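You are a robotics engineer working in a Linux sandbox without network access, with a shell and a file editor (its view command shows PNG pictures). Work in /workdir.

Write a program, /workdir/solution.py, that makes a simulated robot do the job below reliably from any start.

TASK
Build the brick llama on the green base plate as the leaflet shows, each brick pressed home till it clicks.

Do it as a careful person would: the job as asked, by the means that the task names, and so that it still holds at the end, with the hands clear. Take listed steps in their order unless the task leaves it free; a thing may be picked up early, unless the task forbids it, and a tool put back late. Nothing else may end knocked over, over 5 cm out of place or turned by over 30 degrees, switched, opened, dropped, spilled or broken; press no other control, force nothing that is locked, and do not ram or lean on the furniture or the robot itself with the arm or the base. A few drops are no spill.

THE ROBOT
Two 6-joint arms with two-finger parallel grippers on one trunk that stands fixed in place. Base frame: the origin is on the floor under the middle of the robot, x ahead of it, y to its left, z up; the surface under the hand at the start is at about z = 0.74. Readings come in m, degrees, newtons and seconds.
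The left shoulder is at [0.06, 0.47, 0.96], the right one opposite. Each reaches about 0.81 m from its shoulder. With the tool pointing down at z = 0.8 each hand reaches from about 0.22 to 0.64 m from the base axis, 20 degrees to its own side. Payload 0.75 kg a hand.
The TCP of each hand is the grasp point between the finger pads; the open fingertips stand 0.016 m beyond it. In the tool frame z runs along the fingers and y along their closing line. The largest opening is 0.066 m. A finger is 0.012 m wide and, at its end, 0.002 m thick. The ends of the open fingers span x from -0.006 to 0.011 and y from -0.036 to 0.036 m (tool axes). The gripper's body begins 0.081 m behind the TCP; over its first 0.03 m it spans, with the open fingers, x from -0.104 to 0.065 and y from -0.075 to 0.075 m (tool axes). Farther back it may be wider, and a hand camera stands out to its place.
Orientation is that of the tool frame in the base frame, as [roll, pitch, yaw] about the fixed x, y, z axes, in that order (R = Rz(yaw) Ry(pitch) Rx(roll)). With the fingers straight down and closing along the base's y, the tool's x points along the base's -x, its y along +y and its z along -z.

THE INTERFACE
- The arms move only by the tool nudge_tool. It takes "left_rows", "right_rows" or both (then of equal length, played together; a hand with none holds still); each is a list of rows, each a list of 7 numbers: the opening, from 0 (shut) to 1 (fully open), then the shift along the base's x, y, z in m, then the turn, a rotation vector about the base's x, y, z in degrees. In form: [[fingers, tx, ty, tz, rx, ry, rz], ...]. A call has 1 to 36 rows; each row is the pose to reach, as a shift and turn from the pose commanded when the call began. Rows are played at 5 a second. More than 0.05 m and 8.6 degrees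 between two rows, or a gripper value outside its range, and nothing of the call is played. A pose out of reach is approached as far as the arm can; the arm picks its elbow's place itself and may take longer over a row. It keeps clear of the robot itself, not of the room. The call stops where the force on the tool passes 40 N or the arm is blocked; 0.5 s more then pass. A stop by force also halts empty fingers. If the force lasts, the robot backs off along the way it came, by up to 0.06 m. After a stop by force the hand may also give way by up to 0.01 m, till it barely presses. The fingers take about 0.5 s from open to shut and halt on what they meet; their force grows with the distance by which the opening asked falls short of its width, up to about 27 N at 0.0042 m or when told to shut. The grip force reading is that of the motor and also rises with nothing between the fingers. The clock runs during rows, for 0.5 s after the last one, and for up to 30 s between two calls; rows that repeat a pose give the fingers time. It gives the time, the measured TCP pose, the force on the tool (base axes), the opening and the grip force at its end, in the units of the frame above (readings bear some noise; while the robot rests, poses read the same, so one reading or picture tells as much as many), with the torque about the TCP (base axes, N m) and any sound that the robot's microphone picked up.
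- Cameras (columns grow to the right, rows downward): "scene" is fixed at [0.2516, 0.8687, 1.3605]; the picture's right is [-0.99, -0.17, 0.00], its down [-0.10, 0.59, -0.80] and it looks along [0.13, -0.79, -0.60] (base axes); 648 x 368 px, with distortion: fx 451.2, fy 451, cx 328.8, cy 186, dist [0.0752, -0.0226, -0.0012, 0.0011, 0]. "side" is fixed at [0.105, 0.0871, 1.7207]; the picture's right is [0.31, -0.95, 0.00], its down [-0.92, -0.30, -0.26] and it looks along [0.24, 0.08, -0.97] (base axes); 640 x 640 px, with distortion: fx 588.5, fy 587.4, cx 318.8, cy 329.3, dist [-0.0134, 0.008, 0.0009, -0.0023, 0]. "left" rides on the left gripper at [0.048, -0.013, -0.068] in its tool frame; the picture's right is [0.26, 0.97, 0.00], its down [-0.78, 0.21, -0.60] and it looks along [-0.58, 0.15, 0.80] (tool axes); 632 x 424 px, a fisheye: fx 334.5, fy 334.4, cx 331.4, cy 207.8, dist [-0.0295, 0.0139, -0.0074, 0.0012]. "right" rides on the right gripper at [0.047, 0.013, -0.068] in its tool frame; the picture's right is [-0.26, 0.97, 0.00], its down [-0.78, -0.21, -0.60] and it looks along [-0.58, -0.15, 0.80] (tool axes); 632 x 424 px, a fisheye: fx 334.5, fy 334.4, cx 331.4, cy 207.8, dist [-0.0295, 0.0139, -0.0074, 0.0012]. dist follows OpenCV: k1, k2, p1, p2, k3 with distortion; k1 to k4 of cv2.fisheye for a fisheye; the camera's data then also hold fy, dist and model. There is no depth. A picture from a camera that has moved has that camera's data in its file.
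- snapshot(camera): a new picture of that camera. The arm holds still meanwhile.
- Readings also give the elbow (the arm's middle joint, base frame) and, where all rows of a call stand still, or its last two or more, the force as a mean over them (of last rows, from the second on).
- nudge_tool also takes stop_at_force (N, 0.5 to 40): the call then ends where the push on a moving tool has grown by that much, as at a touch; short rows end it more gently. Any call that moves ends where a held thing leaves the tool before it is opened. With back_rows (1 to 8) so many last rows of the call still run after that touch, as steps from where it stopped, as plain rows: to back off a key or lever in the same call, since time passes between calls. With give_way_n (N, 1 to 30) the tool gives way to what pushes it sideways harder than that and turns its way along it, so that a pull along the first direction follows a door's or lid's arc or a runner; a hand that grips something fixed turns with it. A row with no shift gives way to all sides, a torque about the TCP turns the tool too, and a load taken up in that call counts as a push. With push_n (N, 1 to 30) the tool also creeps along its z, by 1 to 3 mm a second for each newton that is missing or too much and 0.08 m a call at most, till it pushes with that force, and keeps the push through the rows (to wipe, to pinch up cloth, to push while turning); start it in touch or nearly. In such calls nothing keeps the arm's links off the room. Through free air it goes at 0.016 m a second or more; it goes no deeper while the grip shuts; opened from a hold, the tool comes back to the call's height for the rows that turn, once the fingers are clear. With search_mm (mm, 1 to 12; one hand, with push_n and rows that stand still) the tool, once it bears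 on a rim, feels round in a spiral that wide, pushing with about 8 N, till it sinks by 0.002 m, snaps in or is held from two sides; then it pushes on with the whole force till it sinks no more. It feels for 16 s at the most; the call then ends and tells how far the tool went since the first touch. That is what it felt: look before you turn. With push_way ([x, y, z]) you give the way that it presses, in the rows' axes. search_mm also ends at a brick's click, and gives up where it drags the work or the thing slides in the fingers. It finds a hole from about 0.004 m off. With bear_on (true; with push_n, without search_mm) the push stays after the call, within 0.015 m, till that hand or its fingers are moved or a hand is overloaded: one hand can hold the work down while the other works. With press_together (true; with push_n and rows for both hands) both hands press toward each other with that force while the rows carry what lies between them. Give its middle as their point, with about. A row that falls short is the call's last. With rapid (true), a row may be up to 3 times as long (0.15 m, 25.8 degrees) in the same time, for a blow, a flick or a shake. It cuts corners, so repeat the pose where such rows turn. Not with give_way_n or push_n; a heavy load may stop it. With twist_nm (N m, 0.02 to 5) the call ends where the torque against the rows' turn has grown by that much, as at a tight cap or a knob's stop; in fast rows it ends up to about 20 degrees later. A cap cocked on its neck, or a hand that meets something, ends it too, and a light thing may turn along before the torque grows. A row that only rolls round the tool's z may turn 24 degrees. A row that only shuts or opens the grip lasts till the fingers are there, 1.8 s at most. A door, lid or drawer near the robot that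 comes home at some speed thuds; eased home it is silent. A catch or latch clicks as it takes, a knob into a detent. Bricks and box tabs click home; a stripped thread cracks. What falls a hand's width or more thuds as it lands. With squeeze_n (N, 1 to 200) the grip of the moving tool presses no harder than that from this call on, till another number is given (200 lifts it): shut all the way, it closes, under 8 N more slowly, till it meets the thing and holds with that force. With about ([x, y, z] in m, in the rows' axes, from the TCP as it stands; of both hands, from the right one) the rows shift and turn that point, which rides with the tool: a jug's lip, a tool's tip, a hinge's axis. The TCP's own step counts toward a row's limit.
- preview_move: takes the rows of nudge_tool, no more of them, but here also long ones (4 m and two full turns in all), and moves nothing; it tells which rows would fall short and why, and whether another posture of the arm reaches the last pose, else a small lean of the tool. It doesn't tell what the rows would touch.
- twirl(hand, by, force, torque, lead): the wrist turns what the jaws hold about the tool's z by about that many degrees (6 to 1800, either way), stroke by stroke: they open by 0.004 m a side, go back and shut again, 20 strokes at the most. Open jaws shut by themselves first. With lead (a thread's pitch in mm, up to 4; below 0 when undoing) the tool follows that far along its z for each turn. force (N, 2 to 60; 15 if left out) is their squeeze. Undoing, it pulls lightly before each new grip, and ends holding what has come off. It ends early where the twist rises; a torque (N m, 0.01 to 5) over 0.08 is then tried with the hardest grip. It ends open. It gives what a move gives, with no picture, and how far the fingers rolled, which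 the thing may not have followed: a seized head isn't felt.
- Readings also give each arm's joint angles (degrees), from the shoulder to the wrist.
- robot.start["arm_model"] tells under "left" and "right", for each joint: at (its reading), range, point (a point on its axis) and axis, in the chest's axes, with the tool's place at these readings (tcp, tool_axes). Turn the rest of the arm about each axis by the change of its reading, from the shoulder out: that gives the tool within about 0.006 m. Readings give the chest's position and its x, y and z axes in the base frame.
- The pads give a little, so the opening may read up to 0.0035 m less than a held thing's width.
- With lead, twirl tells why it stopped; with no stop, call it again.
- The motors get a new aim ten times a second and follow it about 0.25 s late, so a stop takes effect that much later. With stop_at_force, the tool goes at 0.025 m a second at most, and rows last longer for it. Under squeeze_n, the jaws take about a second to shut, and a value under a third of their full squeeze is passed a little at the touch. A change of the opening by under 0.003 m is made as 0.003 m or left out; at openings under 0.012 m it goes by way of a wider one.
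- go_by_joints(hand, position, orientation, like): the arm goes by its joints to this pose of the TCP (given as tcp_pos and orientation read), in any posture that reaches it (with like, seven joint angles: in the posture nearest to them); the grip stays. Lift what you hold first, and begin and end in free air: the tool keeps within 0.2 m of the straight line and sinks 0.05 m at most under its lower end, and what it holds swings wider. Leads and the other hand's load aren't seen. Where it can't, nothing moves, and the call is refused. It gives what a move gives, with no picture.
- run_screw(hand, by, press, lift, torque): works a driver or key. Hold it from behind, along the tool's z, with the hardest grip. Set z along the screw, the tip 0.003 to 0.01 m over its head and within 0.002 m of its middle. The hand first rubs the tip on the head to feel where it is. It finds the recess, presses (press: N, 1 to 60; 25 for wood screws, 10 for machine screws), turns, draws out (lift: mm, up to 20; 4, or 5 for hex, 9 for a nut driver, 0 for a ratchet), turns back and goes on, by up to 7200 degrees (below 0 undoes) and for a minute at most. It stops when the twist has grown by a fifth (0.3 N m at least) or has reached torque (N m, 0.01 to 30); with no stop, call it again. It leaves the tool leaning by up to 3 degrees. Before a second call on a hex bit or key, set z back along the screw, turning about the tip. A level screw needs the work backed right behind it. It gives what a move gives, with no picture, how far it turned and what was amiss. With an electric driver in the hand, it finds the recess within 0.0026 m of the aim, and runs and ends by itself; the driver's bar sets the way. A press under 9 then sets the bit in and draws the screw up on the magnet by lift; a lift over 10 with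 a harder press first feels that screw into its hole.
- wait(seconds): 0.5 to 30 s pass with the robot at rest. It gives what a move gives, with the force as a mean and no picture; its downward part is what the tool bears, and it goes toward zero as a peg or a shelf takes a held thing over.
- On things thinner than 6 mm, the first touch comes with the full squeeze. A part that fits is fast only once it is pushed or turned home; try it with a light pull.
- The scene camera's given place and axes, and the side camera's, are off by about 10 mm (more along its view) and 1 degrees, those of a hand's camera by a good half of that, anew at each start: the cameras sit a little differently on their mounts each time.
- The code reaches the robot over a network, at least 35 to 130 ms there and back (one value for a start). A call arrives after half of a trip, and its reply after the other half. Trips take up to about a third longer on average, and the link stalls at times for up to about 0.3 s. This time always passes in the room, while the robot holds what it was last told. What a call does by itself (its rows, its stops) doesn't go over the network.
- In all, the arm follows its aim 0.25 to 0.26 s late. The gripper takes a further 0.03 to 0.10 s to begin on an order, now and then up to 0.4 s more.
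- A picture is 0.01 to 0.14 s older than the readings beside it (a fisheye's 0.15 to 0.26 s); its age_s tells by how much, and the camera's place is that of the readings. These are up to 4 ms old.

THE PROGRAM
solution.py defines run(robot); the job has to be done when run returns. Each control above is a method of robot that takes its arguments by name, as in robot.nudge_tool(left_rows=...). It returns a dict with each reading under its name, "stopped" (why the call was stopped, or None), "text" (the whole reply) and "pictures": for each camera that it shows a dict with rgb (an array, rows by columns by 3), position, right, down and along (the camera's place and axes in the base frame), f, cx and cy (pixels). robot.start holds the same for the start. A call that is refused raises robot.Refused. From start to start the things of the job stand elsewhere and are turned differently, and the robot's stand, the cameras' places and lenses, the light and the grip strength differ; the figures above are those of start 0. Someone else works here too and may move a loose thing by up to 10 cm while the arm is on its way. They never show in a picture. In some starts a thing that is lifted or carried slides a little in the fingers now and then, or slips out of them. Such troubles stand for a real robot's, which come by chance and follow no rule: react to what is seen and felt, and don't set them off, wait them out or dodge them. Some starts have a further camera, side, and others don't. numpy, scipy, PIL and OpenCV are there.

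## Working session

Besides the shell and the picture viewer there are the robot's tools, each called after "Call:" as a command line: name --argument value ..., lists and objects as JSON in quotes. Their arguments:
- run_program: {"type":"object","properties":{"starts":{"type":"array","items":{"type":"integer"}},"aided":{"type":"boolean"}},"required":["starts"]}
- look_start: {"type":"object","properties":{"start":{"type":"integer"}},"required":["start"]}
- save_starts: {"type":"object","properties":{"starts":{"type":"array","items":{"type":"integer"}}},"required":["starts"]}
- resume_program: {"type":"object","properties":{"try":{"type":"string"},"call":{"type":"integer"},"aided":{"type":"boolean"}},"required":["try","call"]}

Start 0 reads:
clock: 0.0
left_tcp_pos: [0.3522, 0.2258, 1.0686]
left_orientation: [179.7, -0.3, 179.9]
left_ft_force: [-0.8, 0.6, 0.4]
left_wrist_torque: [0.0, -0.03, 0.02]
left_finger_gap: 0.0659
left_grasp_force: 0.2
left_joint angles: [39.9, 4.5, 0.0, 82.9, 0.0, 93.1, 39.8]
left_elbow: [0.1229, 0.417, 1.2541]
right_tcp_pos: [0.3516, -0.0405, 1.0125]
right_orientation: [-179.3, -0.5, -179.9]
right_ft_force: [0.4, 0.6, -1.0]
right_wrist_torque: [0.0, 0.01, 0.0]
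right_finger_gap: 0.0659
right_grasp_force: 0.0
right_joint angles: [55.8, 36.4, 0.0, 44.9, 0.1, 99.7, 55.7]
right_elbow: [0.1869, -0.2829, 1.1662]
chest position: [-0.0, 0.0001, 0.9598]
chest axes: [[1.0, 0.0, 0.0], [0.0, 1.0, 0.0], [0.0, 0.0, 1.0]]
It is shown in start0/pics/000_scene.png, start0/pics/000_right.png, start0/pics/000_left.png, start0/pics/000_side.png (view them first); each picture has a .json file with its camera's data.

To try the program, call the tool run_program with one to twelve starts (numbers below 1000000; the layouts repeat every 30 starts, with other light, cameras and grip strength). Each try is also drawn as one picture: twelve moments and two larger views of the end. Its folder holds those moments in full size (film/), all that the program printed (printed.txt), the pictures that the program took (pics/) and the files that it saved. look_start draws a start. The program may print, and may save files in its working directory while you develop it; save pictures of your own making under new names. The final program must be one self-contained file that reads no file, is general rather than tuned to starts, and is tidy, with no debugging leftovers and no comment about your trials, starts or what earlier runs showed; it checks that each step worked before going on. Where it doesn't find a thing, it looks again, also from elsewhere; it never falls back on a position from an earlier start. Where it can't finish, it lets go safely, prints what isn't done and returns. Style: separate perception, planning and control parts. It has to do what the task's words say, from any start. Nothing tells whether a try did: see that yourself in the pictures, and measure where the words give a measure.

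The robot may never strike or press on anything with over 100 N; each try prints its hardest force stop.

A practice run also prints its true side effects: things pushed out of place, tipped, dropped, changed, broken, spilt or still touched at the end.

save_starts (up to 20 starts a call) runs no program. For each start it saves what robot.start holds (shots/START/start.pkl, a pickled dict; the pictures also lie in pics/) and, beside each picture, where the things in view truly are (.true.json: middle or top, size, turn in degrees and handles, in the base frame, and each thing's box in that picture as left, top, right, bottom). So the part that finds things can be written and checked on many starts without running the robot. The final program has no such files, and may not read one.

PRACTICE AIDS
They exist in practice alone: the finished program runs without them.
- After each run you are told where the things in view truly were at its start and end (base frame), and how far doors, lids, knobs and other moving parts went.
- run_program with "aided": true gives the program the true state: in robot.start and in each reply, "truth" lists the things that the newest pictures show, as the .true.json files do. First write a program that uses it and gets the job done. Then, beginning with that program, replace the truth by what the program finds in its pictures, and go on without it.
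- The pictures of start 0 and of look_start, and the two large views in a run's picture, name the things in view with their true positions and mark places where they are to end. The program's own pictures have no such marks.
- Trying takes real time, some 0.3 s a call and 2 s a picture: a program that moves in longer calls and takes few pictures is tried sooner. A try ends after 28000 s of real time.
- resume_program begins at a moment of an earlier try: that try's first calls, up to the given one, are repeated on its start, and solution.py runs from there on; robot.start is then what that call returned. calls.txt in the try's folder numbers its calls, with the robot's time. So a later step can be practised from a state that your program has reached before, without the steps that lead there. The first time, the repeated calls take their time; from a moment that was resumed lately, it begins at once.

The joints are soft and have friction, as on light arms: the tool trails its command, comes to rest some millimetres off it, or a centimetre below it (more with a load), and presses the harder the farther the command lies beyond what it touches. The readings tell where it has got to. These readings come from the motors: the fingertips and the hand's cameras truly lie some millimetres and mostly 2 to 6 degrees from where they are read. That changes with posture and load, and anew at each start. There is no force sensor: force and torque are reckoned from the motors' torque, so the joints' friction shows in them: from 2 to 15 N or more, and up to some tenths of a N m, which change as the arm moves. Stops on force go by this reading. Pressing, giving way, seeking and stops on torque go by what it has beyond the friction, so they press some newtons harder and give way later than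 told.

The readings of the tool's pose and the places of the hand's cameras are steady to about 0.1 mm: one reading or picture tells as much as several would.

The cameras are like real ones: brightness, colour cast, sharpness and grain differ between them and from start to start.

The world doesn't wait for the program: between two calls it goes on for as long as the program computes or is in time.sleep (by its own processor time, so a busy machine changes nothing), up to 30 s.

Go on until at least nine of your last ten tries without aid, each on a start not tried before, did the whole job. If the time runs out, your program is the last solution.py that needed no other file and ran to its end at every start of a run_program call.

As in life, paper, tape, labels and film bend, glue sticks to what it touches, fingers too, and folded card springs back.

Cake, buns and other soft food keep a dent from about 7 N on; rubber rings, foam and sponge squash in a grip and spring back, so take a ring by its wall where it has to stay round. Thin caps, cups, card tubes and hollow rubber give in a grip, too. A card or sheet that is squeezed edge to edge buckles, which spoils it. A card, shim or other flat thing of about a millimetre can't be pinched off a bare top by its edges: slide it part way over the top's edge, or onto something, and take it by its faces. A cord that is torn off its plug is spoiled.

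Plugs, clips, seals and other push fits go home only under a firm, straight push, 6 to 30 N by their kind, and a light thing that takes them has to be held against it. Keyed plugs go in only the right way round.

```bash
cd /workdir; ls -laR . | head -50; cat start0/pics/*.json; nproc; free -g; python3 -c "import sys, numpy, scipy, cv2, PIL; print(sys.version, numpy.__version__, scipy.__version__, cv2.__version__, PIL.__version__)"; pip list 2>/dev/null
```

```text
.:
total 16
drwxr-xr-x  4 agent agent 4096 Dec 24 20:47 .
drwxr-xr-x 22 root  root  4096 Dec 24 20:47 ..
drwxr-xr-x  2 agent agent 4096 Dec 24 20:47 pics
drwxr-xr-x  3 agent agent 4096 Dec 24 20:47 start0

./pics:
total 8
drwxr-xr-x 2 agent agent 4096 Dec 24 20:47 .
drwxr-xr-x 4 agent agent 4096 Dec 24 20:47 ..

./start0:
total 12
drwxr-xr-x 3 agent agent 4096 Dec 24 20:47 .
drwxr-xr-x 4 agent agent 4096 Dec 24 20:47 ..
drwxr-xr-x 2 agent agent 4096 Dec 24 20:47 pics

./start0/pics:
total 1604
drwxr-xr-x 2 agent agent   4096 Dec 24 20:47 .
drwxr-xr-x 3 agent agent   4096 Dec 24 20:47 ..
-rw-r--r-- 1 agent agent    273 Jan  1  1970 000_left.json
-rw-r--r-- 1 agent agent 380700 Jan  1  1970 000_left.png
-rw-r--r-- 1 agent agent    277 Jan  1  1970 000_right.json
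-rw-r--r-- 1 agent agent 350037 Jan  1  1970 000_right.png
-rw-r--r-- 1 agent agent    274 Jan  1  1970 000_scene.json
-rw-r--r-- 1 agent agent 313809 Jan  1  1970 000_scene.png
-rw-r--r-- 1 agent agent    275 Jan  1  1970 000_side.json
-rw-r--r-- 1 agent agent 566823 Jan  1  1970 000_side.png
{"position": [0.3051, 0.2116, 1.1362], "right": [-0.256, 0.9666, 0.0087], "down": [0.7787, 0.201, 0.5942], "along": [0.5727, 0.1588, -0.8042], "f": 334.5, "cx": 331.4, "cy": 207.8, "fy": 334.4, "dist": [-0.0295, 0.0139, -0.0074, 0.0012], "model": "fisheye", "age_s": 0.226}{"position": [0.3037, -0.0272, 1.0806], "right": [0.2538, 0.9672, -0.013], "down": [0.7811, -0.1969, 0.5926], "along": [0.5706, -0.1606, -0.8055], "f": 334.5, "cx": 331.4, "cy": 207.8, "fy": 334.4, "dist": [-0.0295, 0.0139, -0.0074, 0.0012], "model": "fisheye", "age_s": 0.234}{"position": [0.2516, 0.8687, 1.3605], "right": [-0.9861, -0.166, 0.0], "down": [-0.099, 0.588, -0.8027], "along": [0.1333, -0.7916, -0.5963], "f": 451.2, "cx": 328.8, "cy": 186.0, "fy": 451.0, "dist": [0.0752, -0.0226, -0.0012, 0.0011, 0], "model": "radial", "age_s": 0.02}{"position": [0.105, 0.0871, 1.7207], "right": [0.3086, -0.9512, 0.0], "down": [-0.9194, -0.2983, -0.2564], "along": [0.2438, 0.0791, -0.9666], "f": 588.5, "cx": 318.8, "cy": 329.3, "fy": 587.4, "dist": [-0.0134, 0.008, 0.0009, -0.0023, 0], "model": "radial", "age_s": 0.041}2
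               total        used        free      shared  buff/cache   available
Mem:               3           0           3           0           0           3
Swap:              0           0           0
3.13.15 (main, Aug  5 2026, 12:25:43) [GCC 15.3.0] 2.3.5 1.16.1 4.12.0 12.3.0
```

View /workdir/start0/pics/000_scene.png

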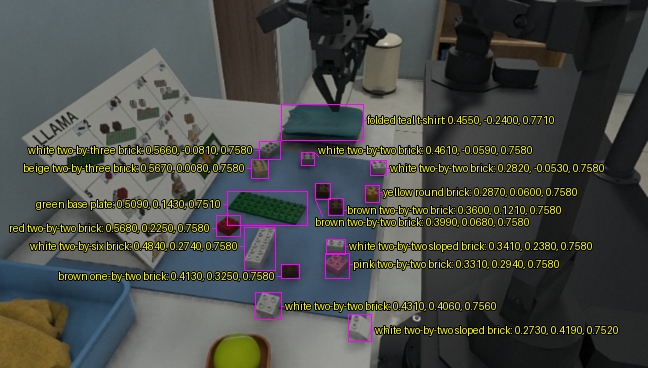

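View /workdir/start0/pics/000_right.png

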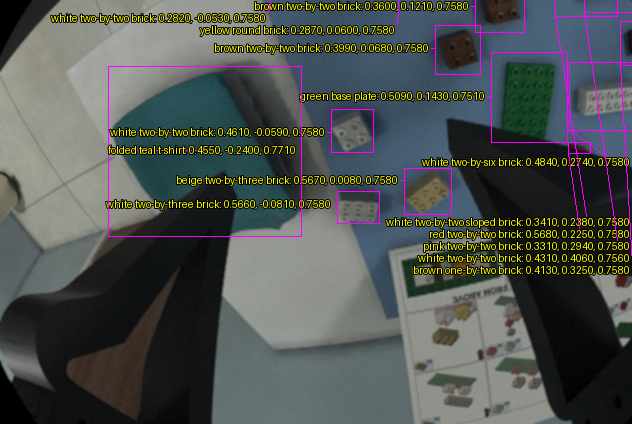

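View /workdir/start0/pics/000_left.png

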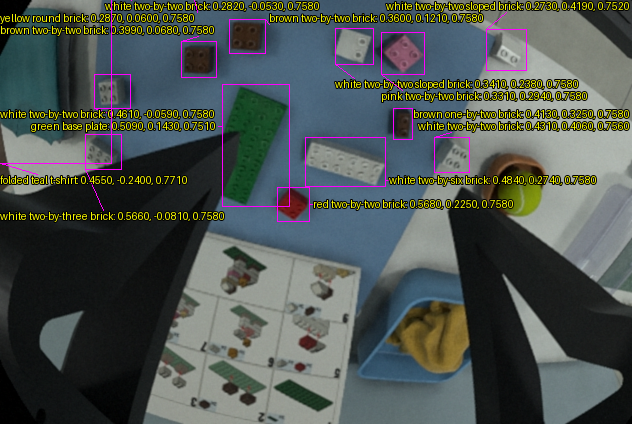

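View /workdir/start0/pics/000_side.png

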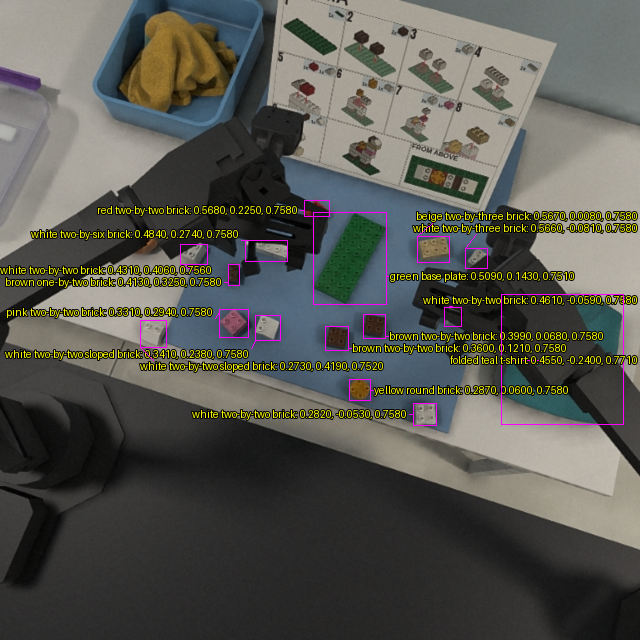

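Call:
save_starts --starts '[0,1,2,3,4,5,6,7,8,9,10,11,12,13,14,15,16,17,18,19]'

```text
shots/0: start.pkl, pics/000_scene.true.json, pics/000_right.true.json, pics/000_left.true.json, pics/000_side.true.json
shots/1: start.pkl, pics/000_scene.true.json, pics/000_right.true.json, pics/000_left.true.json, pics/000_side.true.json
shots/2: start.pkl, pics/000_scene.true.json, pics/000_right.true.json, pics/000_left.true.json, pics/000_side.true.json
shots/3: start.pkl, pics/000_scene.true.json, pics/000_right.true.json, pics/000_left.true.json, pics/000_side.true.json
shots/4: start.pkl, pics/000_scene.true.json, pics/000_right.true.json, pics/000_left.true.json, pics/000_side.true.json
shots/5: start.pkl, pics/000_scene.true.json, pics/000_right.true.json, pics/000_left.true.json, pics/000_side.true.json
shots/6: start.pkl, pics/000_scene.true.json, pics/000_right.true.json, pics/000_left.true.json, pics/000_side.true.json
shots/7: start.pkl, pics/000_scene.true.json, pics/000_right.true.json, pics/000_left.true.json, pics/000_side.true.json
shots/8: start.pkl, pics/000_scene.true.json, pics/000_right.true.json, pics/000_left.true.json, pics/000_side.true.json
shots/9: start.pkl, pics/000_scene.true.json, pics/000_right.true.json, pics/000_left.true.json, pics/000_side.true.json
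shots/10: start.pkl, pics/000_scene.true.json, pics/000_right.true.json, pics/000_left.true.json, pics/000_side.true.json
shots/11: start.pkl, pics/000_scene.true.json, pics/000_right.true.json, pics/000_left.true.json, pics/000_side.true.json
shots/12: start.pkl, pics/000_scene.true.json, pics/000_right.true.json, pics/000_left.true.json, pics/000_side.true.json
shots/13: start.pkl, pics/000_scene.true.json, pics/000_right.true.json, pics/000_left.true.json, pics/000_side.true.json
shots/14: start.pkl, pics/000_scene.true.json, pics/000_right.true.json, pics/000_left.true.json, pics/000_side.true.json
shots/15: start.pkl, pics/000_scene.true.json, pics/000_right.true.json, pics/000_left.true.json, pics/000_side.true.json
shots/16: start.pkl, pics/000_scene.true.json, pics/000_right.true.json, pics/000_left.true.json, pics/000_side.true.json
shots/17: start.pkl, pics/000_scene.true.json, pics/000_right.true.json, pics/000_left.true.json, pics/000_side.true.json
shots/18: start.pkl, pics/000_scene.true.json, pics/000_right.true.json, pics/000_left.true.json, pics/000_side.true.json
shots/19: start.pkl, pics/000_scene.true.json, pics/000_right.true.json, pics/000_left.true.json, pics/000_side.true.json
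```

```bash
cd /workdir; ls -R shots/0; python3 -c "
import pickle, json
s=pickle.load(open('shots/0/start.pkl','rb'))
for k,v in s.items():
    if k=='pictures':
        for c,p in v.items():
            print(c,{kk:(vv.shape if kk=='rgb' else vv) for kk,vv in p.items()})
    else: print(k,v)
"; cat shots/0/pics/000_side.true.json
```

```text
shots/0:
pics
start.pkl

shots/0/pics:
000_left.json
000_left.png
000_left.true.json
000_right.json
000_right.png
000_right.true.json
000_scene.json
000_scene.png
000_scene.true.json
000_side.json
000_side.png
000_side.true.json
stopped None
text clock: 0.0
left_tcp_pos: [0.3522, 0.2258, 1.0686]
left_orientation: [179.7, -0.3, 179.9]
left_ft_force: [-0.8, 0.6, 0.4]
left_wrist_torque: [0.0, -0.03, 0.02]
left_finger_gap: 0.0659
left_grasp_force: 0.2
left_joint angles: [39.9, 4.5, 0.0, 82.9, 0.0, 93.1, 39.8]
left_elbow: [0.1229, 0.417, 1.2541]
right_tcp_pos: [0.3516, -0.0405, 1.0125]
right_orientation: [-179.3, -0.5, -179.9]
right_ft_force: [0.4, 0.6, -1.0]
right_wrist_torque: [0.0, 0.01, 0.0]
right_finger_gap: 0.0659
right_grasp_force: 0.0
right_joint angles: [55.8, 36.4, 0.0, 44.9, 0.1, 99.7, 55.7]
right_elbow: [0.1869, -0.2829, 1.1662]
chest position: [-0.0, 0.0001, 0.9598]
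chest axes: [[1.0, 0.0, 0.0], [0.0, 1.0, 0.0], [0.0, 0.0, 1.0]]
clock 0.0
left_tcp_pos [0.3522, 0.2258, 1.0686]
left_orientation [179.7, -0.3, 179.9]
left_ft_force [-0.8, 0.6, 0.4]
left_wrist_torque [0.0, -0.03, 0.02]
left_finger_gap 0.0659
left_grasp_force 0.2
left_joint angles [39.9, 4.5, 0.0, 82.9, 0.0, 93.1, 39.8]
left_elbow [0.1229, 0.417, 1.2541]
right_tcp_pos [0.3516, -0.0405, 1.0125]
right_orientation [-179.3, -0.5, -179.9]
right_ft_force [0.4, 0.6, -1.0]
right_wrist_torque [0.0, 0.01, 0.0]
right_finger_gap 0.0659
right_grasp_force 0.0
right_joint angles [55.8, 36.4, 0.0, 44.9, 0.1, 99.7, 55.7]
right_elbow [0.1869, -0.2829, 1.1662]
chest position [-0.0, 0.0001, 0.9598]
chest axes [[1.0, 0.0, 0.0], [0.0, 1.0, 0.0], [0.0, 0.0, 1.0]]
scene {'position': array([0.2516, 0.8687, 1.3605]), 'right': array([-0.9861, -0.166 ,  0.    ]), 'down': array([-0.099 ,  0.588 , -0.8027]), 'along': array([ 0.1333, -0.7916, -0.5963]), 'f': 451.2, 'cx': 328.8, 'cy': 186.0, 'fy': 451.0, 'dist': array([ 0.0752, -0.0226, -0.0012,  0.0011,  0.    ]), 'model': 'radial', 'age_s': 0.02, 'rgb': (368, 648, 3)}
right {'position': array([ 0.3037, -0.0272,  1.0806]), 'right': array([ 0.2538,  0.9672, -0.013 ]), 'down': array([ 0.7811, -0.1969,  0.5926]), 'along': array([ 0.5706, -0.1606, -0.8055]), 'f': 334.5, 'cx': 331.4, 'cy': 207.8, 'fy': 334.4, 'dist': array([-0.0295,  0.0139, -0.0074,  0.0012]), 'model': 'fisheye', 'age_s': 0.234, 'rgb': (424, 632, 3)}
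left {'position': array([0.3051, 0.2116, 1.1362]), 'right': array([-0.256 ,  0.9666,  0.0087]), 'down': array([0.7787, 0.201 , 0.5942]), 'along': array([ 0.5727,  0.1588, -0.8042]), 'f': 334.5, 'cx': 331.4, 'cy': 207.8, 'fy': 334.4, 'dist': array([-0.0295,  0.0139, -0.0074,  0.0012]), 'model': 'fisheye', 'age_s': 0.226, 'rgb': (424, 632, 3)}
side {'position': array([0.105 , 0.0871, 1.7207]), 'right': array([ 0.3086, -0.9512,  0.    ]), 'down': array([-0.9194, -0.2983, -0.2564]), 'along': array([ 0.2438,  0.0791, -0.9666]), 'f': 588.5, 'cx': 318.8, 'cy': 329.3, 'fy': 587.4, 'dist': array([-0.0134,  0.008 ,  0.0009, -0.0023,  0.    ]), 'model': 'radial', 'age_s': 0.041, 'rgb': (640, 640, 3)}
arm_model {'left': {'at': [39.93, 4.48, 0.0, 82.88, -0.03, 93.14, 39.83], 'range': [[-175.0, 175.0], [-104.0, 70.0], [0.0, 0.0], [2.0, 178.0], [-175.0, 175.0], [-105.0, 126.0], [-175.0, 175.0]], 'point': [[0.06, 0.47, -0.048], [0.06, 0.47, 0.0], [0.06, 0.47, 0.0], [0.1235, 0.4168, 0.2944], [0.2767, 0.2886, 0.3036], [0.3533, 0.2245, 0.3082], [0.3526, 0.2251, 0.2035]], 'axis': [[0.0, 0.0, -1.0], [0.6419, 0.7668, 0.0], [0.0, 0.0, 0.0], [0.6419, 0.7668, 0.0], [-0.766, 0.6412, -0.046], [0.6419, 0.7668, 0.0005], [0.0064, -0.0059, 1.0]], 'slides': [False, False, False, False, False, False, False], 'tcp': [0.3521, 0.2257, 0.1085], 'tool_axes': [[-1.0, 0.001, 0.0056], [0.001, 1.0, 0.0059], [-0.0056, 0.0059, -1.0]]}, 'right': {'at': [55.81, 36.36, 0.0, 44.85, 0.07, 99.71, 55.71], 'range': [[-175.0, 175.0], [-104.0, 70.0], [0.0, 0.0], [2.0, 178.0], [-175.0, 175.0], [-105.0, 126.0], [-175.0, 175.0]], 'point': [[0.06, -0.47, -0.0481], [0.06, -0.47, 0.0], [0.06, -0.47, 0.0], [0.1869, -0.2832, 0.2063], [0.298, -0.1197, 0.2369], [0.3535, -0.038, 0.2521], [0.3524, -0.0393, 0.1474]], 'axis': [[0.0, 0.0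, 1.0], [-0.8272, 0.5619, 0.0], [0.0, 0.0, 0.0], [-0.8272, 0.5619, 0.0], [0.5553, 0.8175, 0.1528], [-0.8273, 0.5618, 0.0012], [-0.01, -0.0127, -0.9999]], 'slides': [False, False, False, False, False, False, False], 'tcp': [0.3516, -0.0405, 0.0524], 'tool_axes': [[-1.0, -0.0012, 0.0092], [-0.0013, 0.9999, -0.0127], [-0.0092, -0.0127, -0.9999]]}}
{"time_s": 0.0, "things": [{"name": "green base plate", "centre": [0.509, 0.143, 0.751], "size": [0.16, 0.064, 0.011], "yaw": 171.0, "tilt": 0, "foot_top_z": [0.746, 0.757], "box": [313, 212, 386, 304]}, {"name": "brown two-by-two brick", "centre": [0.399, 0.068, 0.758], "size": [0.032, 0.032, 0.023], "yaw": -172.0, "tilt": 0, "foot_top_z": [0.746, 0.769], "box": [363, 314, 385, 338]}, {"name": "brown two-by-two brick", "centre": [0.36, 0.121, 0.758], "size": [0.032, 0.032, 0.023], "yaw": 7.0, "tilt": 0, "foot_top_z": [0.746, 0.769], "box": [325, 326, 348, 350]}, {"name": "white two-by-two brick", "centre": [0.282, -0.053, 0.758], "size": [0.032, 0.032, 0.023], "yaw": 20.0, "tilt": 0, "foot_top_z": [0.746, 0.769], "box": [413, 403, 436, 425]}, {"name": "white two-by-two brick", "centre": [0.461, -0.059, 0.758], "size": [0.032, 0.032, 0.023], "yaw": -169.0, "tilt": 0, "foot_top_z": [0.746, 0.769], "box": [444, 307, 461, 326]}, {"name": "white two-by-six brick", "centre": [0.484, 0.274, 0.758], "size": [0.096, 0.032, 0.023], "yaw": 88.0, "tilt": 0, "foot_top_z": [0.746, 0.769], "box": [245, 240, 287, 261]}, {"name": "white two-by-two sloped brick", "centre": [0.341, 0.238, 0.758], "size": [0.032, 0.032, 0.023], "yaw": -89.0, "tilt": 0, "foot_top_z": [0.746, 0.769], "box": [255, 315, 280, 340]}, {"name": "red two-by-two brick", "centre": [0.568, 0.225, 0.758], "size": [0.032, 0.032, 0.023], "yaw": -22.0, "tilt": 0, "foot_top_z": [0.746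, 0.769], "box": [304, 200, 329, 216]}, {"name": "white two-by-three brick", "centre": [0.566, -0.081, 0.758], "size": [0.048, 0.032, 0.023], "yaw": 69.0, "tilt": 0, "foot_top_z": [0.746, 0.769], "box": [465, 248, 487, 268]}, {"name": "yellow round brick", "centre": [0.287, 0.06, 0.758], "size": [0.032, 0.032, 0.023], "yaw": -114.0, "tilt": 0, "foot_top_z": [0.746, 0.769], "box": [349, 379, 370, 400]}, {"name": "pink two-by-two brick", "centre": [0.331, 0.294, 0.758], "size": [0.032, 0.032, 0.023], "yaw": 152.0, "tilt": 0, "foot_top_z": [0.746, 0.769], "box": [219, 309, 248, 337]}, {"name": "white two-by-two brick", "centre": [0.431, 0.406, 0.756], "size": [0.032, 0.032, 0.023], "yaw": 171.0, "tilt": 16, "foot_top_z": [0.74, 0.773], "box": [180, 244, 207, 264]}, {"name": "beige two-by-three brick", "centre": [0.567, 0.008, 0.758], "size": [0.048, 0.032, 0.023], "yaw": 119.0, "tilt": 0, "foot_top_z": [0.746, 0.769], "box": [417, 236, 449, 262]}, {"name": "white two-by-two sloped brick", "centre": [0.273, 0.419, 0.752], "size": [0.032, 0.032, 0.023], "yaw": 176.0, "tilt": 0, "foot_top_z": [0.74, 0.763], "box": [140, 320, 166, 347]}, {"name": "brown one-by-two brick", "centre": [0.413, 0.325, 0.758], "size": [0.032, 0.016, 0.023], "yaw": -163.0, "tilt": 0, "foot_top_z": [0.746, 0.769], "box": [228, 264, 239, 285]}, {"name": "folded teal t-shirt", "centre": [0.455, -0.24, 0.771], "size": [0.189, 0.229, 0.021], "yaw": -89.0, "tilt": 0, "foot_top_z": [0.761, 0.782], "box": [501, 294, 623, 424]}]}
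```

Call:
save_starts --starts '[20,21,22,23,24,25,26,27,28,29]'

```text
shots/20: start.pkl, pics/000_scene.true.json, pics/000_right.true.json, pics/000_left.true.json, pics/000_side.true.json
shots/21: start.pkl, pics/000_scene.true.json, pics/000_right.true.json, pics/000_left.true.json, pics/000_side.true.json
shots/22: start.pkl, pics/000_scene.true.json, pics/000_right.true.json, pics/000_left.true.json, pics/000_side.true.json
shots/23: start.pkl, pics/000_scene.true.json, pics/000_right.true.json, pics/000_left.true.json, pics/000_side.true.json
shots/24: start.pkl, pics/000_scene.true.json, pics/000_right.true.json, pics/000_left.true.json, pics/000_side.true.json
shots/25: start.pkl, pics/000_scene.true.json, pics/000_right.true.json, pics/000_left.true.json, pics/000_side.true.json
shots/26: start.pkl, pics/000_scene.true.json, pics/000_right.true.json, pics/000_left.true.json, pics/000_side.true.json
shots/27: start.pkl, pics/000_scene.true.json, pics/000_right.true.json, pics/000_left.true.json, pics/000_side.true.json
shots/28: start.pkl, pics/000_scene.true.json, pics/000_right.true.json, pics/000_left.true.json, pics/000_side.true.json
shots/29: start.pkl, pics/000_scene.true.json, pics/000_right.true.json, pics/000_left.true.json, pics/000_side.true.json
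```

```bash
cd /workdir; python3 -c "
import pickle, json, glob, os
from collections import Counter
for i in range(30):
    s=pickle.load(open(f'shots/{i}/start.pkl','rb'))
    th={}
    for f in glob.glob(f'shots/{i}/pics/*.true.json'):
        for t in json.load(open(f))['things']:
            th[(t['name'],tuple(t['centre']))]=t
    print(i,list(s['pictures'].keys()),{c:p['rgb'].shape[:2] for c,p in s['pictures'].items()}, s['left_tcp_pos'], s['right_tcp_pos'], s['chest position'])
    print('   ',sorted(Counter(k[0].replace(' brick','').replace('two-by-','2x').replace('one-by-','1x') for k in th).items()))
    print('   ',[(t['centre'],t['yaw'],t['size']) for t in th.values() if 'plate' in t['name']], [(t['name'],t['tilt']) for t in th.values() if t['tilt']>0])
"
```

```text
0 ['scene', 'right', 'left', 'side'] {'scene': (368, 648), 'right': (424, 632), 'left': (424, 632), 'side': (640, 640)} [0.3522, 0.2258, 1.0686] [0.3516, -0.0405, 1.0125] [-0.0, 0.0001, 0.9598]
    [('beige 2xthree', 1), ('brown 1xtwo', 1), ('brown 2xtwo', 2), ('folded teal t-shirt', 1), ('green base plate', 1), ('pink 2xtwo', 1), ('red 2xtwo', 1), ('white 2xsix', 1), ('white 2xthree', 1), ('white 2xtwo', 3), ('white 2xtwo sloped', 2), ('yellow round', 1)]
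    [([0.509, 0.143, 0.751], 171.0, [0.16, 0.064, 0.011])] [('white two-by-two brick', 16)]
1 ['scene', 'right', 'left', 'side'] {'scene': (368, 648), 'right': (424, 632), 'left': (424, 632), 'side': (640, 640)} [0.4239, 0.2466, 1.0027] [0.3472, -0.0695, 1.0367] [-0.0001, -0.0001, 0.9599]
    [('beige 2xthree', 1), ('brown 1xtwo', 1), ('brown 2xtwo', 2), ('green base plate', 1), ('pink 2xtwo', 1), ('red 2xtwo', 1), ('tennis ball', 1), ('white 2xsix', 1), ('white 2xthree', 1), ('white 2xtwo', 3), ('white 2xtwo sloped', 2), ('yellow round', 1)]
    [([0.501, 0.057, 0.751], 96.0, [0.16, 0.064, 0.011])] []
2 ['scene', 'right', 'left', 'side'] {'scene': (368, 648), 'right': (424, 632), 'left': (424, 632), 'side': (640, 640)} [0.2634, 0.1211, 1.0846] [0.3852, -0.1617, 0.956] [0.0001, -0.0001, 0.9601]
    [('beige 2xthree', 1), ('brown 1xtwo', 1), ('brown 2xtwo', 2), ('folded teal t-shirt', 1), ('green base plate', 1), ('pink 2xtwo', 1), ('red 2xtwo', 1), ('white 2xsix', 1), ('white 2xthree', 1), ('white 2xtwo', 3), ('white 2xtwo sloped', 2), ('yellow round', 1)]
    [([0.513, -0.009, 0.751], -122.0, [0.16, 0.064, 0.011])] []
3 ['scene', 'right', 'left', 'side'] {'scene': (368, 648), 'right': (424, 632), 'left': (424, 632), 'side': (640, 640)} [0.3293, 0.1314, 1.0285] [0.3356, -0.1128, 1.0227] [-0.0, -0.0, 0.9602]
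    [('beige 2xthree', 1), ('brown 1xtwo', 1), ('brown 2xtwo', 2), ('folded teal t-shirt', 1), ('green base plate', 1), ('pink 2xtwo', 1), ('red 2xtwo', 1), ('white 2xsix', 1), ('white 2xthree', 1), ('white 2xtwo', 3), ('white 2xtwo sloped', 2), ('yellow round', 1)]
    [([0.429, 0.066, 0.751], -90.0, [0.16, 0.064, 0.011])] []
4 ['scene', 'right', 'left', 'side'] {'scene': (368, 648), 'right': (424, 632), 'left': (424, 632), 'side': (640, 640)} [0.3408, 0.0983, 1.0348] [0.3151, -0.1627, 1.0593] [0.0, 0.0001, 0.96]
    [('beige 2xthree', 1), ('blue play board', 1), ('brown 1xtwo', 1), ('brown 2xtwo', 2), ('green base plate', 1), ('pink 2xtwo', 1), ('red 2xtwo', 1), ('white 2xsix', 1), ('white 2xthree', 1), ('white 2xtwo', 3), ('white 2xtwo sloped', 2), ('yellow round', 1)]
    [([0.456, 0.016, 0.751], -91.0, [0.16, 0.064, 0.011])] []
5 ['scene', 'right', 'left', 'side'] {'scene': (368, 648), 'right': (424, 632), 'left': (424, 632), 'side': (640, 640)} [0.3807, 0.2695, 1.0302] [0.2809, -0.0721, 1.0651] [-0.0, 0.0002, 0.9601]
    [('beige 2xthree', 1), ('brown 1xtwo', 1), ('brown 2xtwo', 2), ('green base plate', 1), ('pink 2xtwo', 1), ('red 2xtwo', 1), ('tennis ball', 1), ('white 2xsix', 1), ('white 2xthree', 1), ('white 2xtwo', 3), ('white 2xtwo sloped', 2), ('yellow round', 1)]
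    [([0.418, 0.088, 0.751], 180.0, [0.16, 0.064, 0.011])] [('red two-by-two brick', 8), ('pink two-by-two brick', 13), ('beige two-by-three brick', 8)]
6 ['scene', 'right', 'left', 'side'] {'scene': (368, 648), 'right': (424, 632), 'left': (424, 632), 'side': (640, 640)} [0.3751, 0.1859, 1.0061] [0.3227, -0.1453, 1.0114] [0.0001, -0.0, 0.9601]
    [('beige 2xthree', 1), ('brown 1xtwo', 1), ('brown 2xtwo', 2), ('green base plate', 1), ('pink 2xtwo', 1), ('red 2xtwo', 1), ('tennis ball', 1), ('white 2xsix', 1), ('white 2xthree', 1), ('white 2xtwo', 3), ('white 2xtwo sloped', 2), ('yellow round', 1)]
    [([0.501, 0.021, 0.751], 154.0, [0.16, 0.064, 0.011])] [('brown one-by-two brick', 13)]
7 ['scene', 'right', 'left', 'side'] {'scene': (368, 648), 'right': (424, 632), 'left': (424, 632), 'side': (640, 640)} [0.3545, 0.2222, 1.0662] [0.3248, -0.1422, 1.0044] [0.0, -0.0, 0.96]
    [('beige 2xthree', 1), ('brown 1xtwo', 1), ('brown 2xtwo', 2), ('folded teal t-shirt', 1), ('green base plate', 1), ('pink 2xtwo', 1), ('red 2xtwo', 1), ('white 2xsix', 1), ('white 2xthree', 1), ('white 2xtwo', 3), ('white 2xtwo sloped', 2), ('yellow round', 1)]
    [([0.443, 0.099, 0.751], -90.0, [0.16, 0.064, 0.011])] []
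8 ['scene', 'right', 'left', 'side'] {'scene': (368, 648), 'right': (424, 632), 'left': (424, 632), 'side': (640, 640)} [0.3731, 0.3602, 1.0693] [0.3533, 0.009, 0.9537] [-0.0, 0.0001, 0.9599]
    [('beige 2xthree', 1), ('blue play board', 1), ('brown 1xtwo', 1), ('brown 2xtwo', 2), ('green base plate', 1), ('pink 2xtwo', 1), ('red 2xtwo', 1), ('white 2xsix', 1), ('white 2xthree', 1), ('white 2xtwo', 3), ('white 2xtwo sloped', 2), ('yellow round', 1)]
    [([0.519, 0.193, 0.751], -78.0, [0.16, 0.064, 0.011])] [('red two-by-two brick', 15)]
9 ['scene', 'right', 'left', 'side'] {'scene': (368, 648), 'right': (424, 632), 'left': (424, 632), 'side': (640, 640)} [0.3654, 0.2032, 1.0401] [0.3285, -0.1312, 0.9952] [-0.0, -0.0001, 0.9601]
    [('beige 2xthree', 1), ('brown 1xtwo', 1), ('brown 2xtwo', 2), ('folded teal t-shirt', 1), ('green base plate', 1), ('pink 2xtwo', 1), ('red 2xtwo', 1), ('white 2xsix', 1), ('white 2xthree', 1), ('white 2xtwo', 3), ('white 2xtwo sloped', 2), ('yellow round', 1)]
    [([0.589, 0.12, 0.751], 5.0, [0.16, 0.064, 0.011])] [('white two-by-six brick', 8)]
10 ['scene', 'right', 'left', 'side'] {'scene': (368, 648), 'right': (424, 632), 'left': (424, 632), 'side': (640, 640)} [0.3614, 0.211, 1.0003] [0.2803, -0.0759, 1.0475] [0.0, 0.0001, 0.96]
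    [('beige 2xthree', 1), ('blue play board', 1), ('brown 1xtwo', 1), ('brown 2xtwo', 2), ('green base plate', 1), ('pink 2xtwo', 1), ('red 2xtwo', 1), ('white 2xsix', 1), ('white 2xthree', 1), ('white 2xtwo', 3), ('white 2xtwo sloped', 2), ('yellow round', 1)]
    [([0.428, 0.106, 0.751], 56.0, [0.16, 0.064, 0.011])] [('white two-by-six brick', 6)]
11 ['scene', 'right', 'left', 'side'] {'scene': (368, 648), 'right': (424, 632), 'left': (424, 632), 'side': (640, 640)} [0.3352, 0.1138, 0.9883] [0.3183, -0.1546, 1.0315] [-0.0001, 0.0, 0.9599]
    [('beige 2xthree', 1), ('brown 1xtwo', 1), ('brown 2xtwo', 2), ('folded teal t-shirt', 1), ('green base plate', 1), ('pink 2xtwo', 1), ('red 2xtwo', 1), ('white 2xsix', 1), ('white 2xthree', 1), ('white 2xtwo', 3), ('white 2xtwo sloped', 2), ('yellow round', 1)]
    [([0.472, 0.032, 0.751], -2.0, [0.16, 0.064, 0.011])] [('white two-by-three brick', 15)]
12 ['scene', 'right', 'left', 'side'] {'scene': (368, 648), 'right': (424, 632), 'left': (424, 632), 'side': (640, 640)} [0.3447, 0.2371, 1.0671] [0.2876, -0.0377, 1.0647] [0.0, -0.0001, 0.9598]
    [('beige 2xthree', 1), ('brown 1xtwo', 1), ('brown 2xtwo', 2), ('green base plate', 1), ('pink 2xtwo', 1), ('red 2xtwo', 1), ('tennis ball', 1), ('white 2xsix', 1), ('white 2xthree', 1), ('white 2xtwo', 3), ('white 2xtwo sloped', 2), ('yellow round', 1)]
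    [([0.486, 0.106, 0.751], -117.0, [0.16, 0.064, 0.011])] [('yellow round brick', 19)]
13 ['scene', 'right', 'left', 'side'] {'scene': (368, 648), 'right': (424, 632), 'left': (424, 632), 'side': (640, 640)} [0.3617, 0.2097, 1.0531] [0.3382, -0.1046, 1.0275] [-0.0001, -0.0, 0.9601]
    [('beige 2xthree', 1), ('brown 1xtwo', 1), ('brown 2xtwo', 2), ('green base plate', 1), ('pink 2xtwo', 1), ('red 2xtwo', 1), ('tennis ball', 1), ('white 2xsix', 1), ('white 2xthree', 1), ('white 2xtwo', 3), ('white 2xtwo sloped', 2), ('yellow round', 1)]
    [([0.361, 0.072, 0.751], -28.0, [0.16, 0.064, 0.011])] [('white two-by-two sloped brick', 15), ('brown one-by-two brick', 90)]
14 ['scene', 'right', 'left', 'side'] {'scene': (368, 648), 'right': (424, 632), 'left': (424, 632), 'side': (640, 640)} [0.3301, 0.1283, 1.0011] [0.3272, -0.1345, 1.06] [0.0, -0.0, 0.96]
    [('beige 2xthree', 1), ('blue play board', 1), ('brown 1xtwo', 1), ('brown 2xtwo', 2), ('green base plate', 1), ('pink 2xtwo', 1), ('red 2xtwo', 1), ('white 2xsix', 1), ('white 2xthree', 1), ('white 2xtwo', 3), ('white 2xtwo sloped', 2), ('yellow round', 1)]
    [([0.439, 0.006, 0.751], -88.0, [0.16, 0.064, 0.011])] [('white two-by-six brick', 7)]
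15 ['scene', 'right', 'left', 'side'] {'scene': (368, 648), 'right': (424, 632), 'left': (424, 632), 'side': (640, 640)} [0.4136, 0.2803, 1.0444] [0.2843, -0.0559, 1.0754] [-0.0001, 0.0001, 0.9599]
    [('beige 2xthree', 1), ('brown 1xtwo', 1), ('brown 2xtwo', 2), ('green base plate', 1), ('pink 2xtwo', 1), ('red 2xtwo', 1), ('tennis ball', 1), ('white 2xsix', 1), ('white 2xthree', 1), ('white 2xtwo', 3), ('white 2xtwo sloped', 2), ('yellow round', 1)]
    [([0.506, 0.158, 0.751], -19.0, [0.16, 0.064, 0.011])] [('white two-by-two sloped brick', 12)]
16 ['scene', 'right', 'left', 'side'] {'scene': (368, 648), 'right': (424, 632), 'left': (424, 632), 'side': (640, 640)} [0.3618, 0.2092, 1.0004] [0.2809, -0.0731, 1.0468] [0.0001, -0.0, 0.9599]
    [('beige 2xthree', 1), ('brown 1xtwo', 1), ('brown 2xtwo', 2), ('green base plate', 1), ('pink 2xtwo', 1), ('red 2xtwo', 1), ('tennis ball', 1), ('white 2xsix', 1), ('white 2xthree', 1), ('white 2xtwo', 3), ('white 2xtwo sloped', 2), ('yellow round', 1)]
    [([0.565, 0.032, 0.751], 65.0, [0.16, 0.064, 0.011])] [('red two-by-two brick', 13)]
17 ['scene', 'right', 'left', 'side'] {'scene': (368, 648), 'right': (424, 632), 'left': (424, 632), 'side': (640, 640)} [0.3848, 0.1643, 0.9872] [0.2727, -0.0996, 1.0624] [0.0, -0.0001, 0.9601]
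    [('beige 2xthree', 1), ('brown 1xtwo', 1), ('brown 2xtwo', 2), ('green base plate', 1), ('pink 2xtwo', 1), ('red 2xtwo', 1), ('tennis ball', 1), ('white 2xsix', 1), ('white 2xthree', 1), ('white 2xtwo', 3), ('white 2xtwo sloped', 2), ('yellow round', 1)]
    [([0.577, 0.052, 0.751], 26.0, [0.16, 0.064, 0.011])] []
18 ['scene', 'right', 'left', 'side'] {'scene': (368, 648), 'right': (424, 632), 'left': (424, 632), 'side': (640, 640)} [0.3092, 0.1725, 1.0795] [0.3343, -0.1168, 1.02] [-0.0, -0.0001, 0.9599]
    [('beige 2xthree', 1), ('blue play board', 1), ('brown 1xtwo', 1), ('brown 2xtwo', 2), ('green base plate', 1), ('pink 2xtwo', 1), ('red 2xtwo', 1), ('white 2xsix', 1), ('white 2xthree', 1), ('white 2xtwo', 3), ('white 2xtwo sloped', 2), ('yellow round', 1)]
    [([0.558, 0.091, 0.751], -179.0, [0.16, 0.064, 0.011])] []
19 ['scene', 'right', 'left', 'side'] {'scene': (368, 648), 'right': (424, 632), 'left': (424, 632), 'side': (640, 640)} [0.3734, 0.2951, 1.069] [0.3531, -0.0242, 0.9547] [0.0, -0.0, 0.9599]
    [('beige 2xthree', 1), ('brown 1xtwo', 1), ('brown 2xtwo', 2), ('folded teal t-shirt', 1), ('green base plate', 1), ('pink 2xtwo', 1), ('red 2xtwo', 1), ('white 2xsix', 1), ('white 2xthree', 1), ('white 2xtwo', 3), ('white 2xtwo sloped', 2), ('yellow round', 1)]
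    [([0.398, 0.148, 0.751], 179.0, [0.16, 0.064, 0.011])] []
20 ['scene', 'right', 'left', 'side'] {'scene': (368, 648), 'right': (424, 632), 'left': (424, 632), 'side': (640, 640)} [0.2763, 0.0884, 1.0625] [0.3282, -0.1329, 0.9882] [-0.0001, 0.0001, 0.9599]
    [('beige 2xthree', 1), ('brown 1xtwo', 1), ('brown 2xtwo', 2), ('folded teal t-shirt', 1), ('green base plate', 1), ('pink 2xtwo', 1), ('red 2xtwo', 1), ('white 2xsix', 1), ('white 2xthree', 1), ('white 2xtwo', 3), ('white 2xtwo sloped', 2), ('yellow round', 1)]
    [([0.57, -0.082, 0.751], 111.0, [0.16, 0.064, 0.011])] [('red two-by-two brick', 10)]
21 ['scene', 'right', 'left', 'side'] {'scene': (368, 648), 'right': (424, 632), 'left': (424, 632), 'side': (640, 640)} [0.3216, 0.1497, 1.0393] [0.3179, -0.1568, 1.0774] [-0.0, 0.0, 0.9599]
    [('beige 2xthree', 1), ('brown 1xtwo', 1), ('brown 2xtwo', 2), ('green base plate', 1), ('pink 2xtwo', 1), ('red 2xtwo', 1), ('tennis ball', 1), ('white 2xsix', 1), ('white 2xthree', 1), ('white 2xtwo', 3), ('white 2xtwo sloped', 2), ('yellow round', 1)]
    [([0.424, 0.073, 0.751], 100.0, [0.16, 0.064, 0.011])] [('white two-by-two sloped brick', 13)]
22 ['scene', 'right', 'left', 'side'] {'scene': (368, 648), 'right': (424, 632), 'left': (424, 632), 'side': (640, 640)} [0.3585, 0.2148, 1.0197] [0.35, -0.054, 1.0014] [0.0, 0.0, 0.9599]
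    [('beige 2xthree', 1), ('brown 1xtwo', 1), ('brown 2xtwo', 2), ('green base plate', 1), ('pink 2xtwo', 1), ('red 2xtwo', 1), ('tennis ball', 1), ('white 2xsix', 1), ('white 2xthree', 1), ('white 2xtwo', 3), ('white 2xtwo sloped', 2), ('yellow round', 1)]
    [([0.438, 0.056, 0.751], -91.0, [0.16, 0.064, 0.011])] []
23 ['scene', 'right', 'left', 'side'] {'scene': (368, 648), 'right': (424, 632), 'left': (424, 632), 'side': (640, 640)} [0.2867, 0.0461, 1.0673] [0.3548, -0.2217, 1.0452] [0.0, -0.0001, 0.96]
    [('beige 2xthree', 1), ('brown 1xtwo', 1), ('brown 2xtwo', 2), ('folded teal t-shirt', 1), ('green base plate', 1), ('pink 2xtwo', 1), ('red 2xtwo', 1), ('white 2xsix', 1), ('white 2xthree', 1), ('white 2xtwo', 3), ('white 2xtwo sloped', 2), ('yellow round', 1)]
    [([0.599, -0.075, 0.751], 105.0, [0.16, 0.064, 0.011])] []
24 ['scene', 'right', 'left', 'side'] {'scene': (368, 648), 'right': (424, 632), 'left': (424, 632), 'side': (640, 640)} [0.4098, 0.3801, 0.9799] [0.3533, -0.0002, 0.9539] [0.0001, -0.0, 0.96]
    [('beige 2xthree', 1), ('brown 1xtwo', 1), ('brown 2xtwo', 2), ('green base plate', 1), ('pink 2xtwo', 1), ('red 2xtwo', 1), ('tennis ball', 1), ('white 2xsix', 1), ('white 2xthree', 1), ('white 2xtwo', 3), ('white 2xtwo sloped', 2), ('yellow round', 1)]
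    [([0.512, 0.189, 0.751], -98.0, [0.16, 0.064, 0.011])] []
25 ['scene', 'right', 'left', 'side'] {'scene': (368, 648), 'right': (424, 632), 'left': (424, 632), 'side': (640, 640)} [0.4172, 0.2738, 1.03] [0.2786, -0.0809, 1.0697] [0.0, -0.0001, 0.96]
    [('beige 2xthree', 1), ('brown 1xtwo', 1), ('brown 2xtwo', 2), ('green base plate', 1), ('pink 2xtwo', 1), ('red 2xtwo', 1), ('tennis ball', 1), ('white 2xsix', 1), ('white 2xthree', 1), ('white 2xtwo', 3), ('white 2xtwo sloped', 2), ('yellow round', 1)]
    [([0.439, 0.016, 0.751], -174.0, [0.16, 0.064, 0.011])] [('white two-by-two sloped brick', 12)]
26 ['scene', 'right', 'left', 'side'] {'scene': (368, 648), 'right': (424, 632), 'left': (424, 632), 'side': (640, 640)} [0.4, 0.2352, 0.9992] [0.2768, -0.0881, 1.0742] [-0.0, -0.0002, 0.9599]
    [('beige 2xthree', 1), ('brown 1xtwo', 1), ('brown 2xtwo', 2), ('green base plate', 1), ('pink 2xtwo', 1), ('red 2xtwo', 1), ('tennis ball', 1), ('white 2xsix', 1), ('white 2xthree', 1), ('white 2xtwo', 3), ('white 2xtwo sloped', 2), ('yellow round', 1)]
    [([0.421, 0.057, 0.751], 57.0, [0.16, 0.064, 0.011])] [('brown two-by-two brick', 17), ('red two-by-two brick', 16)]
27 ['scene', 'right', 'left', 'side'] {'scene': (368, 648), 'right': (424, 632), 'left': (424, 632), 'side': (640, 640)} [0.3701, 0.1948, 1.0146] [0.3332, -0.1188, 1.0387] [-0.0, -0.0001, 0.9598]
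    [('beige 2xthree', 1), ('brown 1xtwo', 1), ('brown 2xtwo', 2), ('green base plate', 1), ('pink 2xtwo', 1), ('red 2xtwo', 1), ('tennis ball', 1), ('white 2xsix', 1), ('white 2xthree', 1), ('white 2xtwo', 3), ('white 2xtwo sloped', 2), ('yellow round', 1)]
    [([0.473, 0.105, 0.751], 16.0, [0.16, 0.064, 0.011])] [('white two-by-two sloped brick', 15)]
28 ['scene', 'right', 'left', 'side'] {'scene': (368, 648), 'right': (424, 632), 'left': (424, 632), 'side': (640, 640)} [0.3321, 0.3088, 1.023] [0.2885, -0.0284, 1.0525] [0.0002, -0.0, 0.96]
    [('beige 2xthree', 1), ('brown 1xtwo', 1), ('brown 2xtwo', 2), ('green base plate', 1), ('pink 2xtwo', 1), ('red 2xtwo', 1), ('tennis ball', 1), ('white 2xsix', 1), ('white 2xthree', 1), ('white 2xtwo', 3), ('white 2xtwo sloped', 2), ('yellow round', 1)]
    [([0.546, 0.197, 0.751], 173.0, [0.16, 0.064, 0.011])] []
29 ['scene', 'right', 'left', 'side'] {'scene': (368, 648), 'right': (424, 632), 'left': (424, 632), 'side': (640, 640)} [0.3521, 0.2263, 1.0658] [0.3973, -0.1306, 0.9558] [0.0, 0.0001, 0.9599]
    [('beige 2xthree', 1), ('brown 1xtwo', 1), ('brown 2xtwo', 2), ('folded teal t-shirt', 1), ('green base plate', 1), ('pink 2xtwo', 1), ('red 2xtwo', 1), ('white 2xsix', 1), ('white 2xthree', 1), ('white 2xtwo', 3), ('white 2xtwo sloped', 2), ('yellow round', 1)]
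    [([0.473, 0.127, 0.751], 71.0, [0.16, 0.064, 0.011])] []
```

```bash
cd /workdir; mkdir -p v; python3 -c "
from PIL import Image
im=Image.open('shots/0/pics/000_side.png').crop((260,0,560,220)).resize((1500,1100),Image.LANCZOS); im.save('v/a.png')
"
```

```text
(no output)
```

View /workdir/v/a.png

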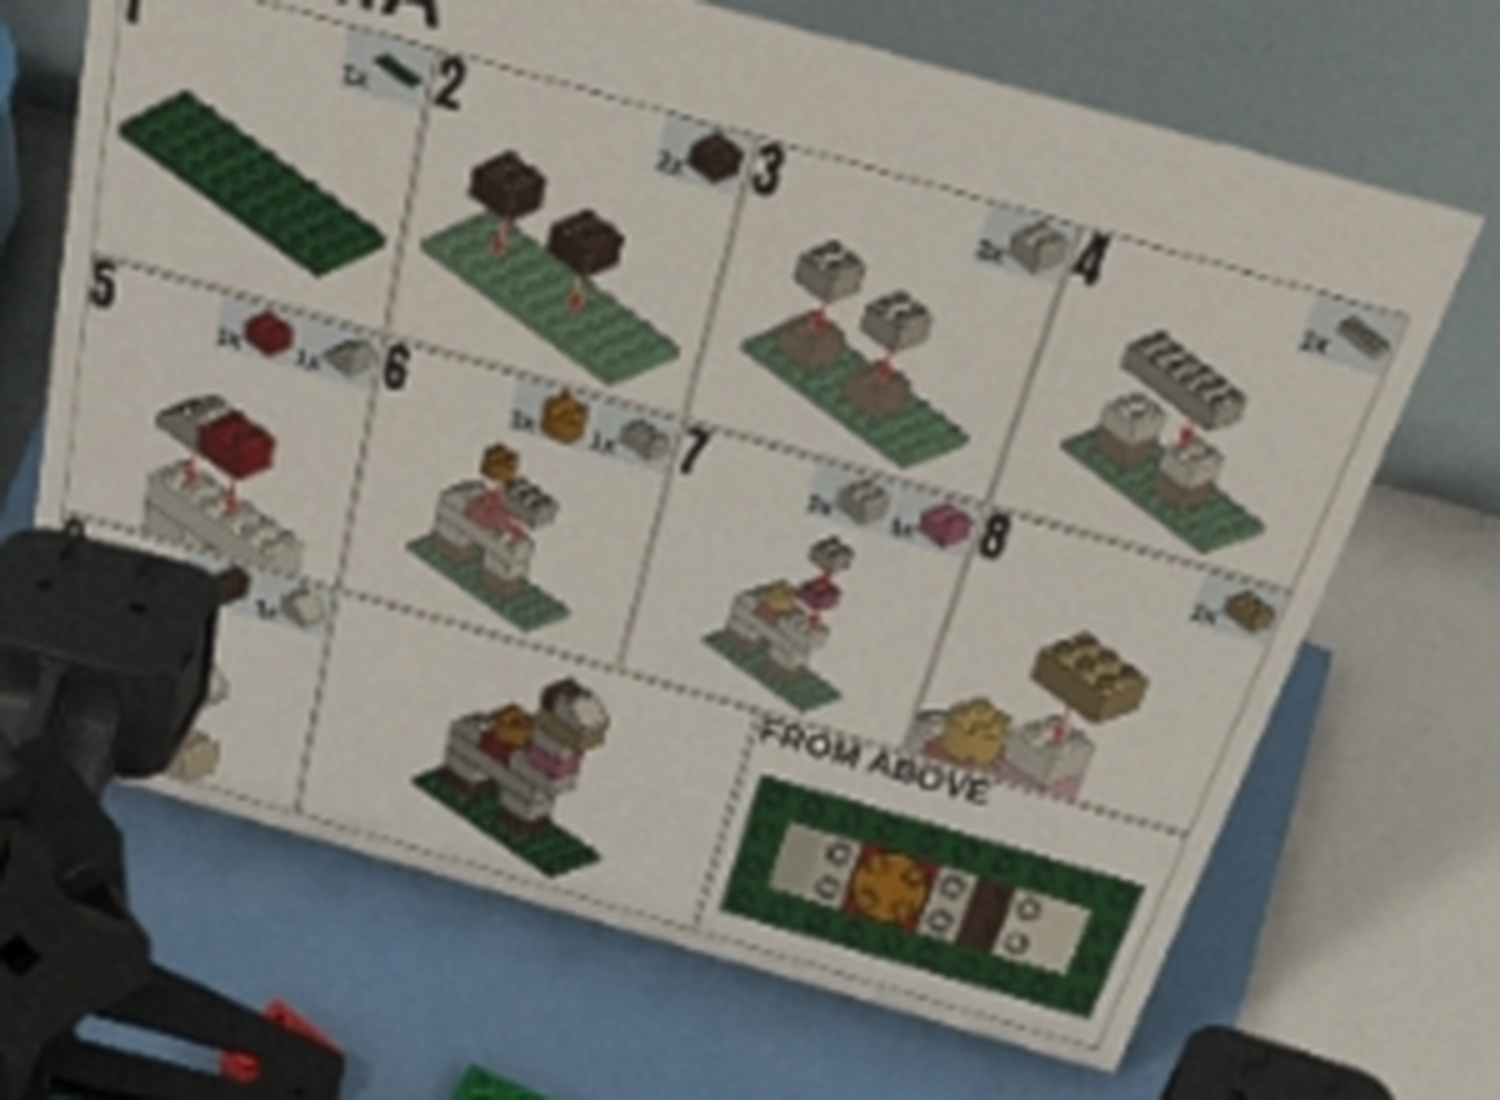

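```bash
cd /workdir; python3 -c "
from PIL import Image, ImageDraw
for g in range(5):
    M=Image.new('RGB',(1920,1280))
    for k in range(6):
        i=g*6+k
        im=Image.open(f'shots/{i}/pics/000_side.png').convert('RGB'); ImageDraw.Draw(im).text((5,620),str(i),fill='yellow')
        M.paste(im,((k%3)*640,(k//3)*640))
    M.save(f'v/side{g}.png')
"
```

```text
(no output)
```

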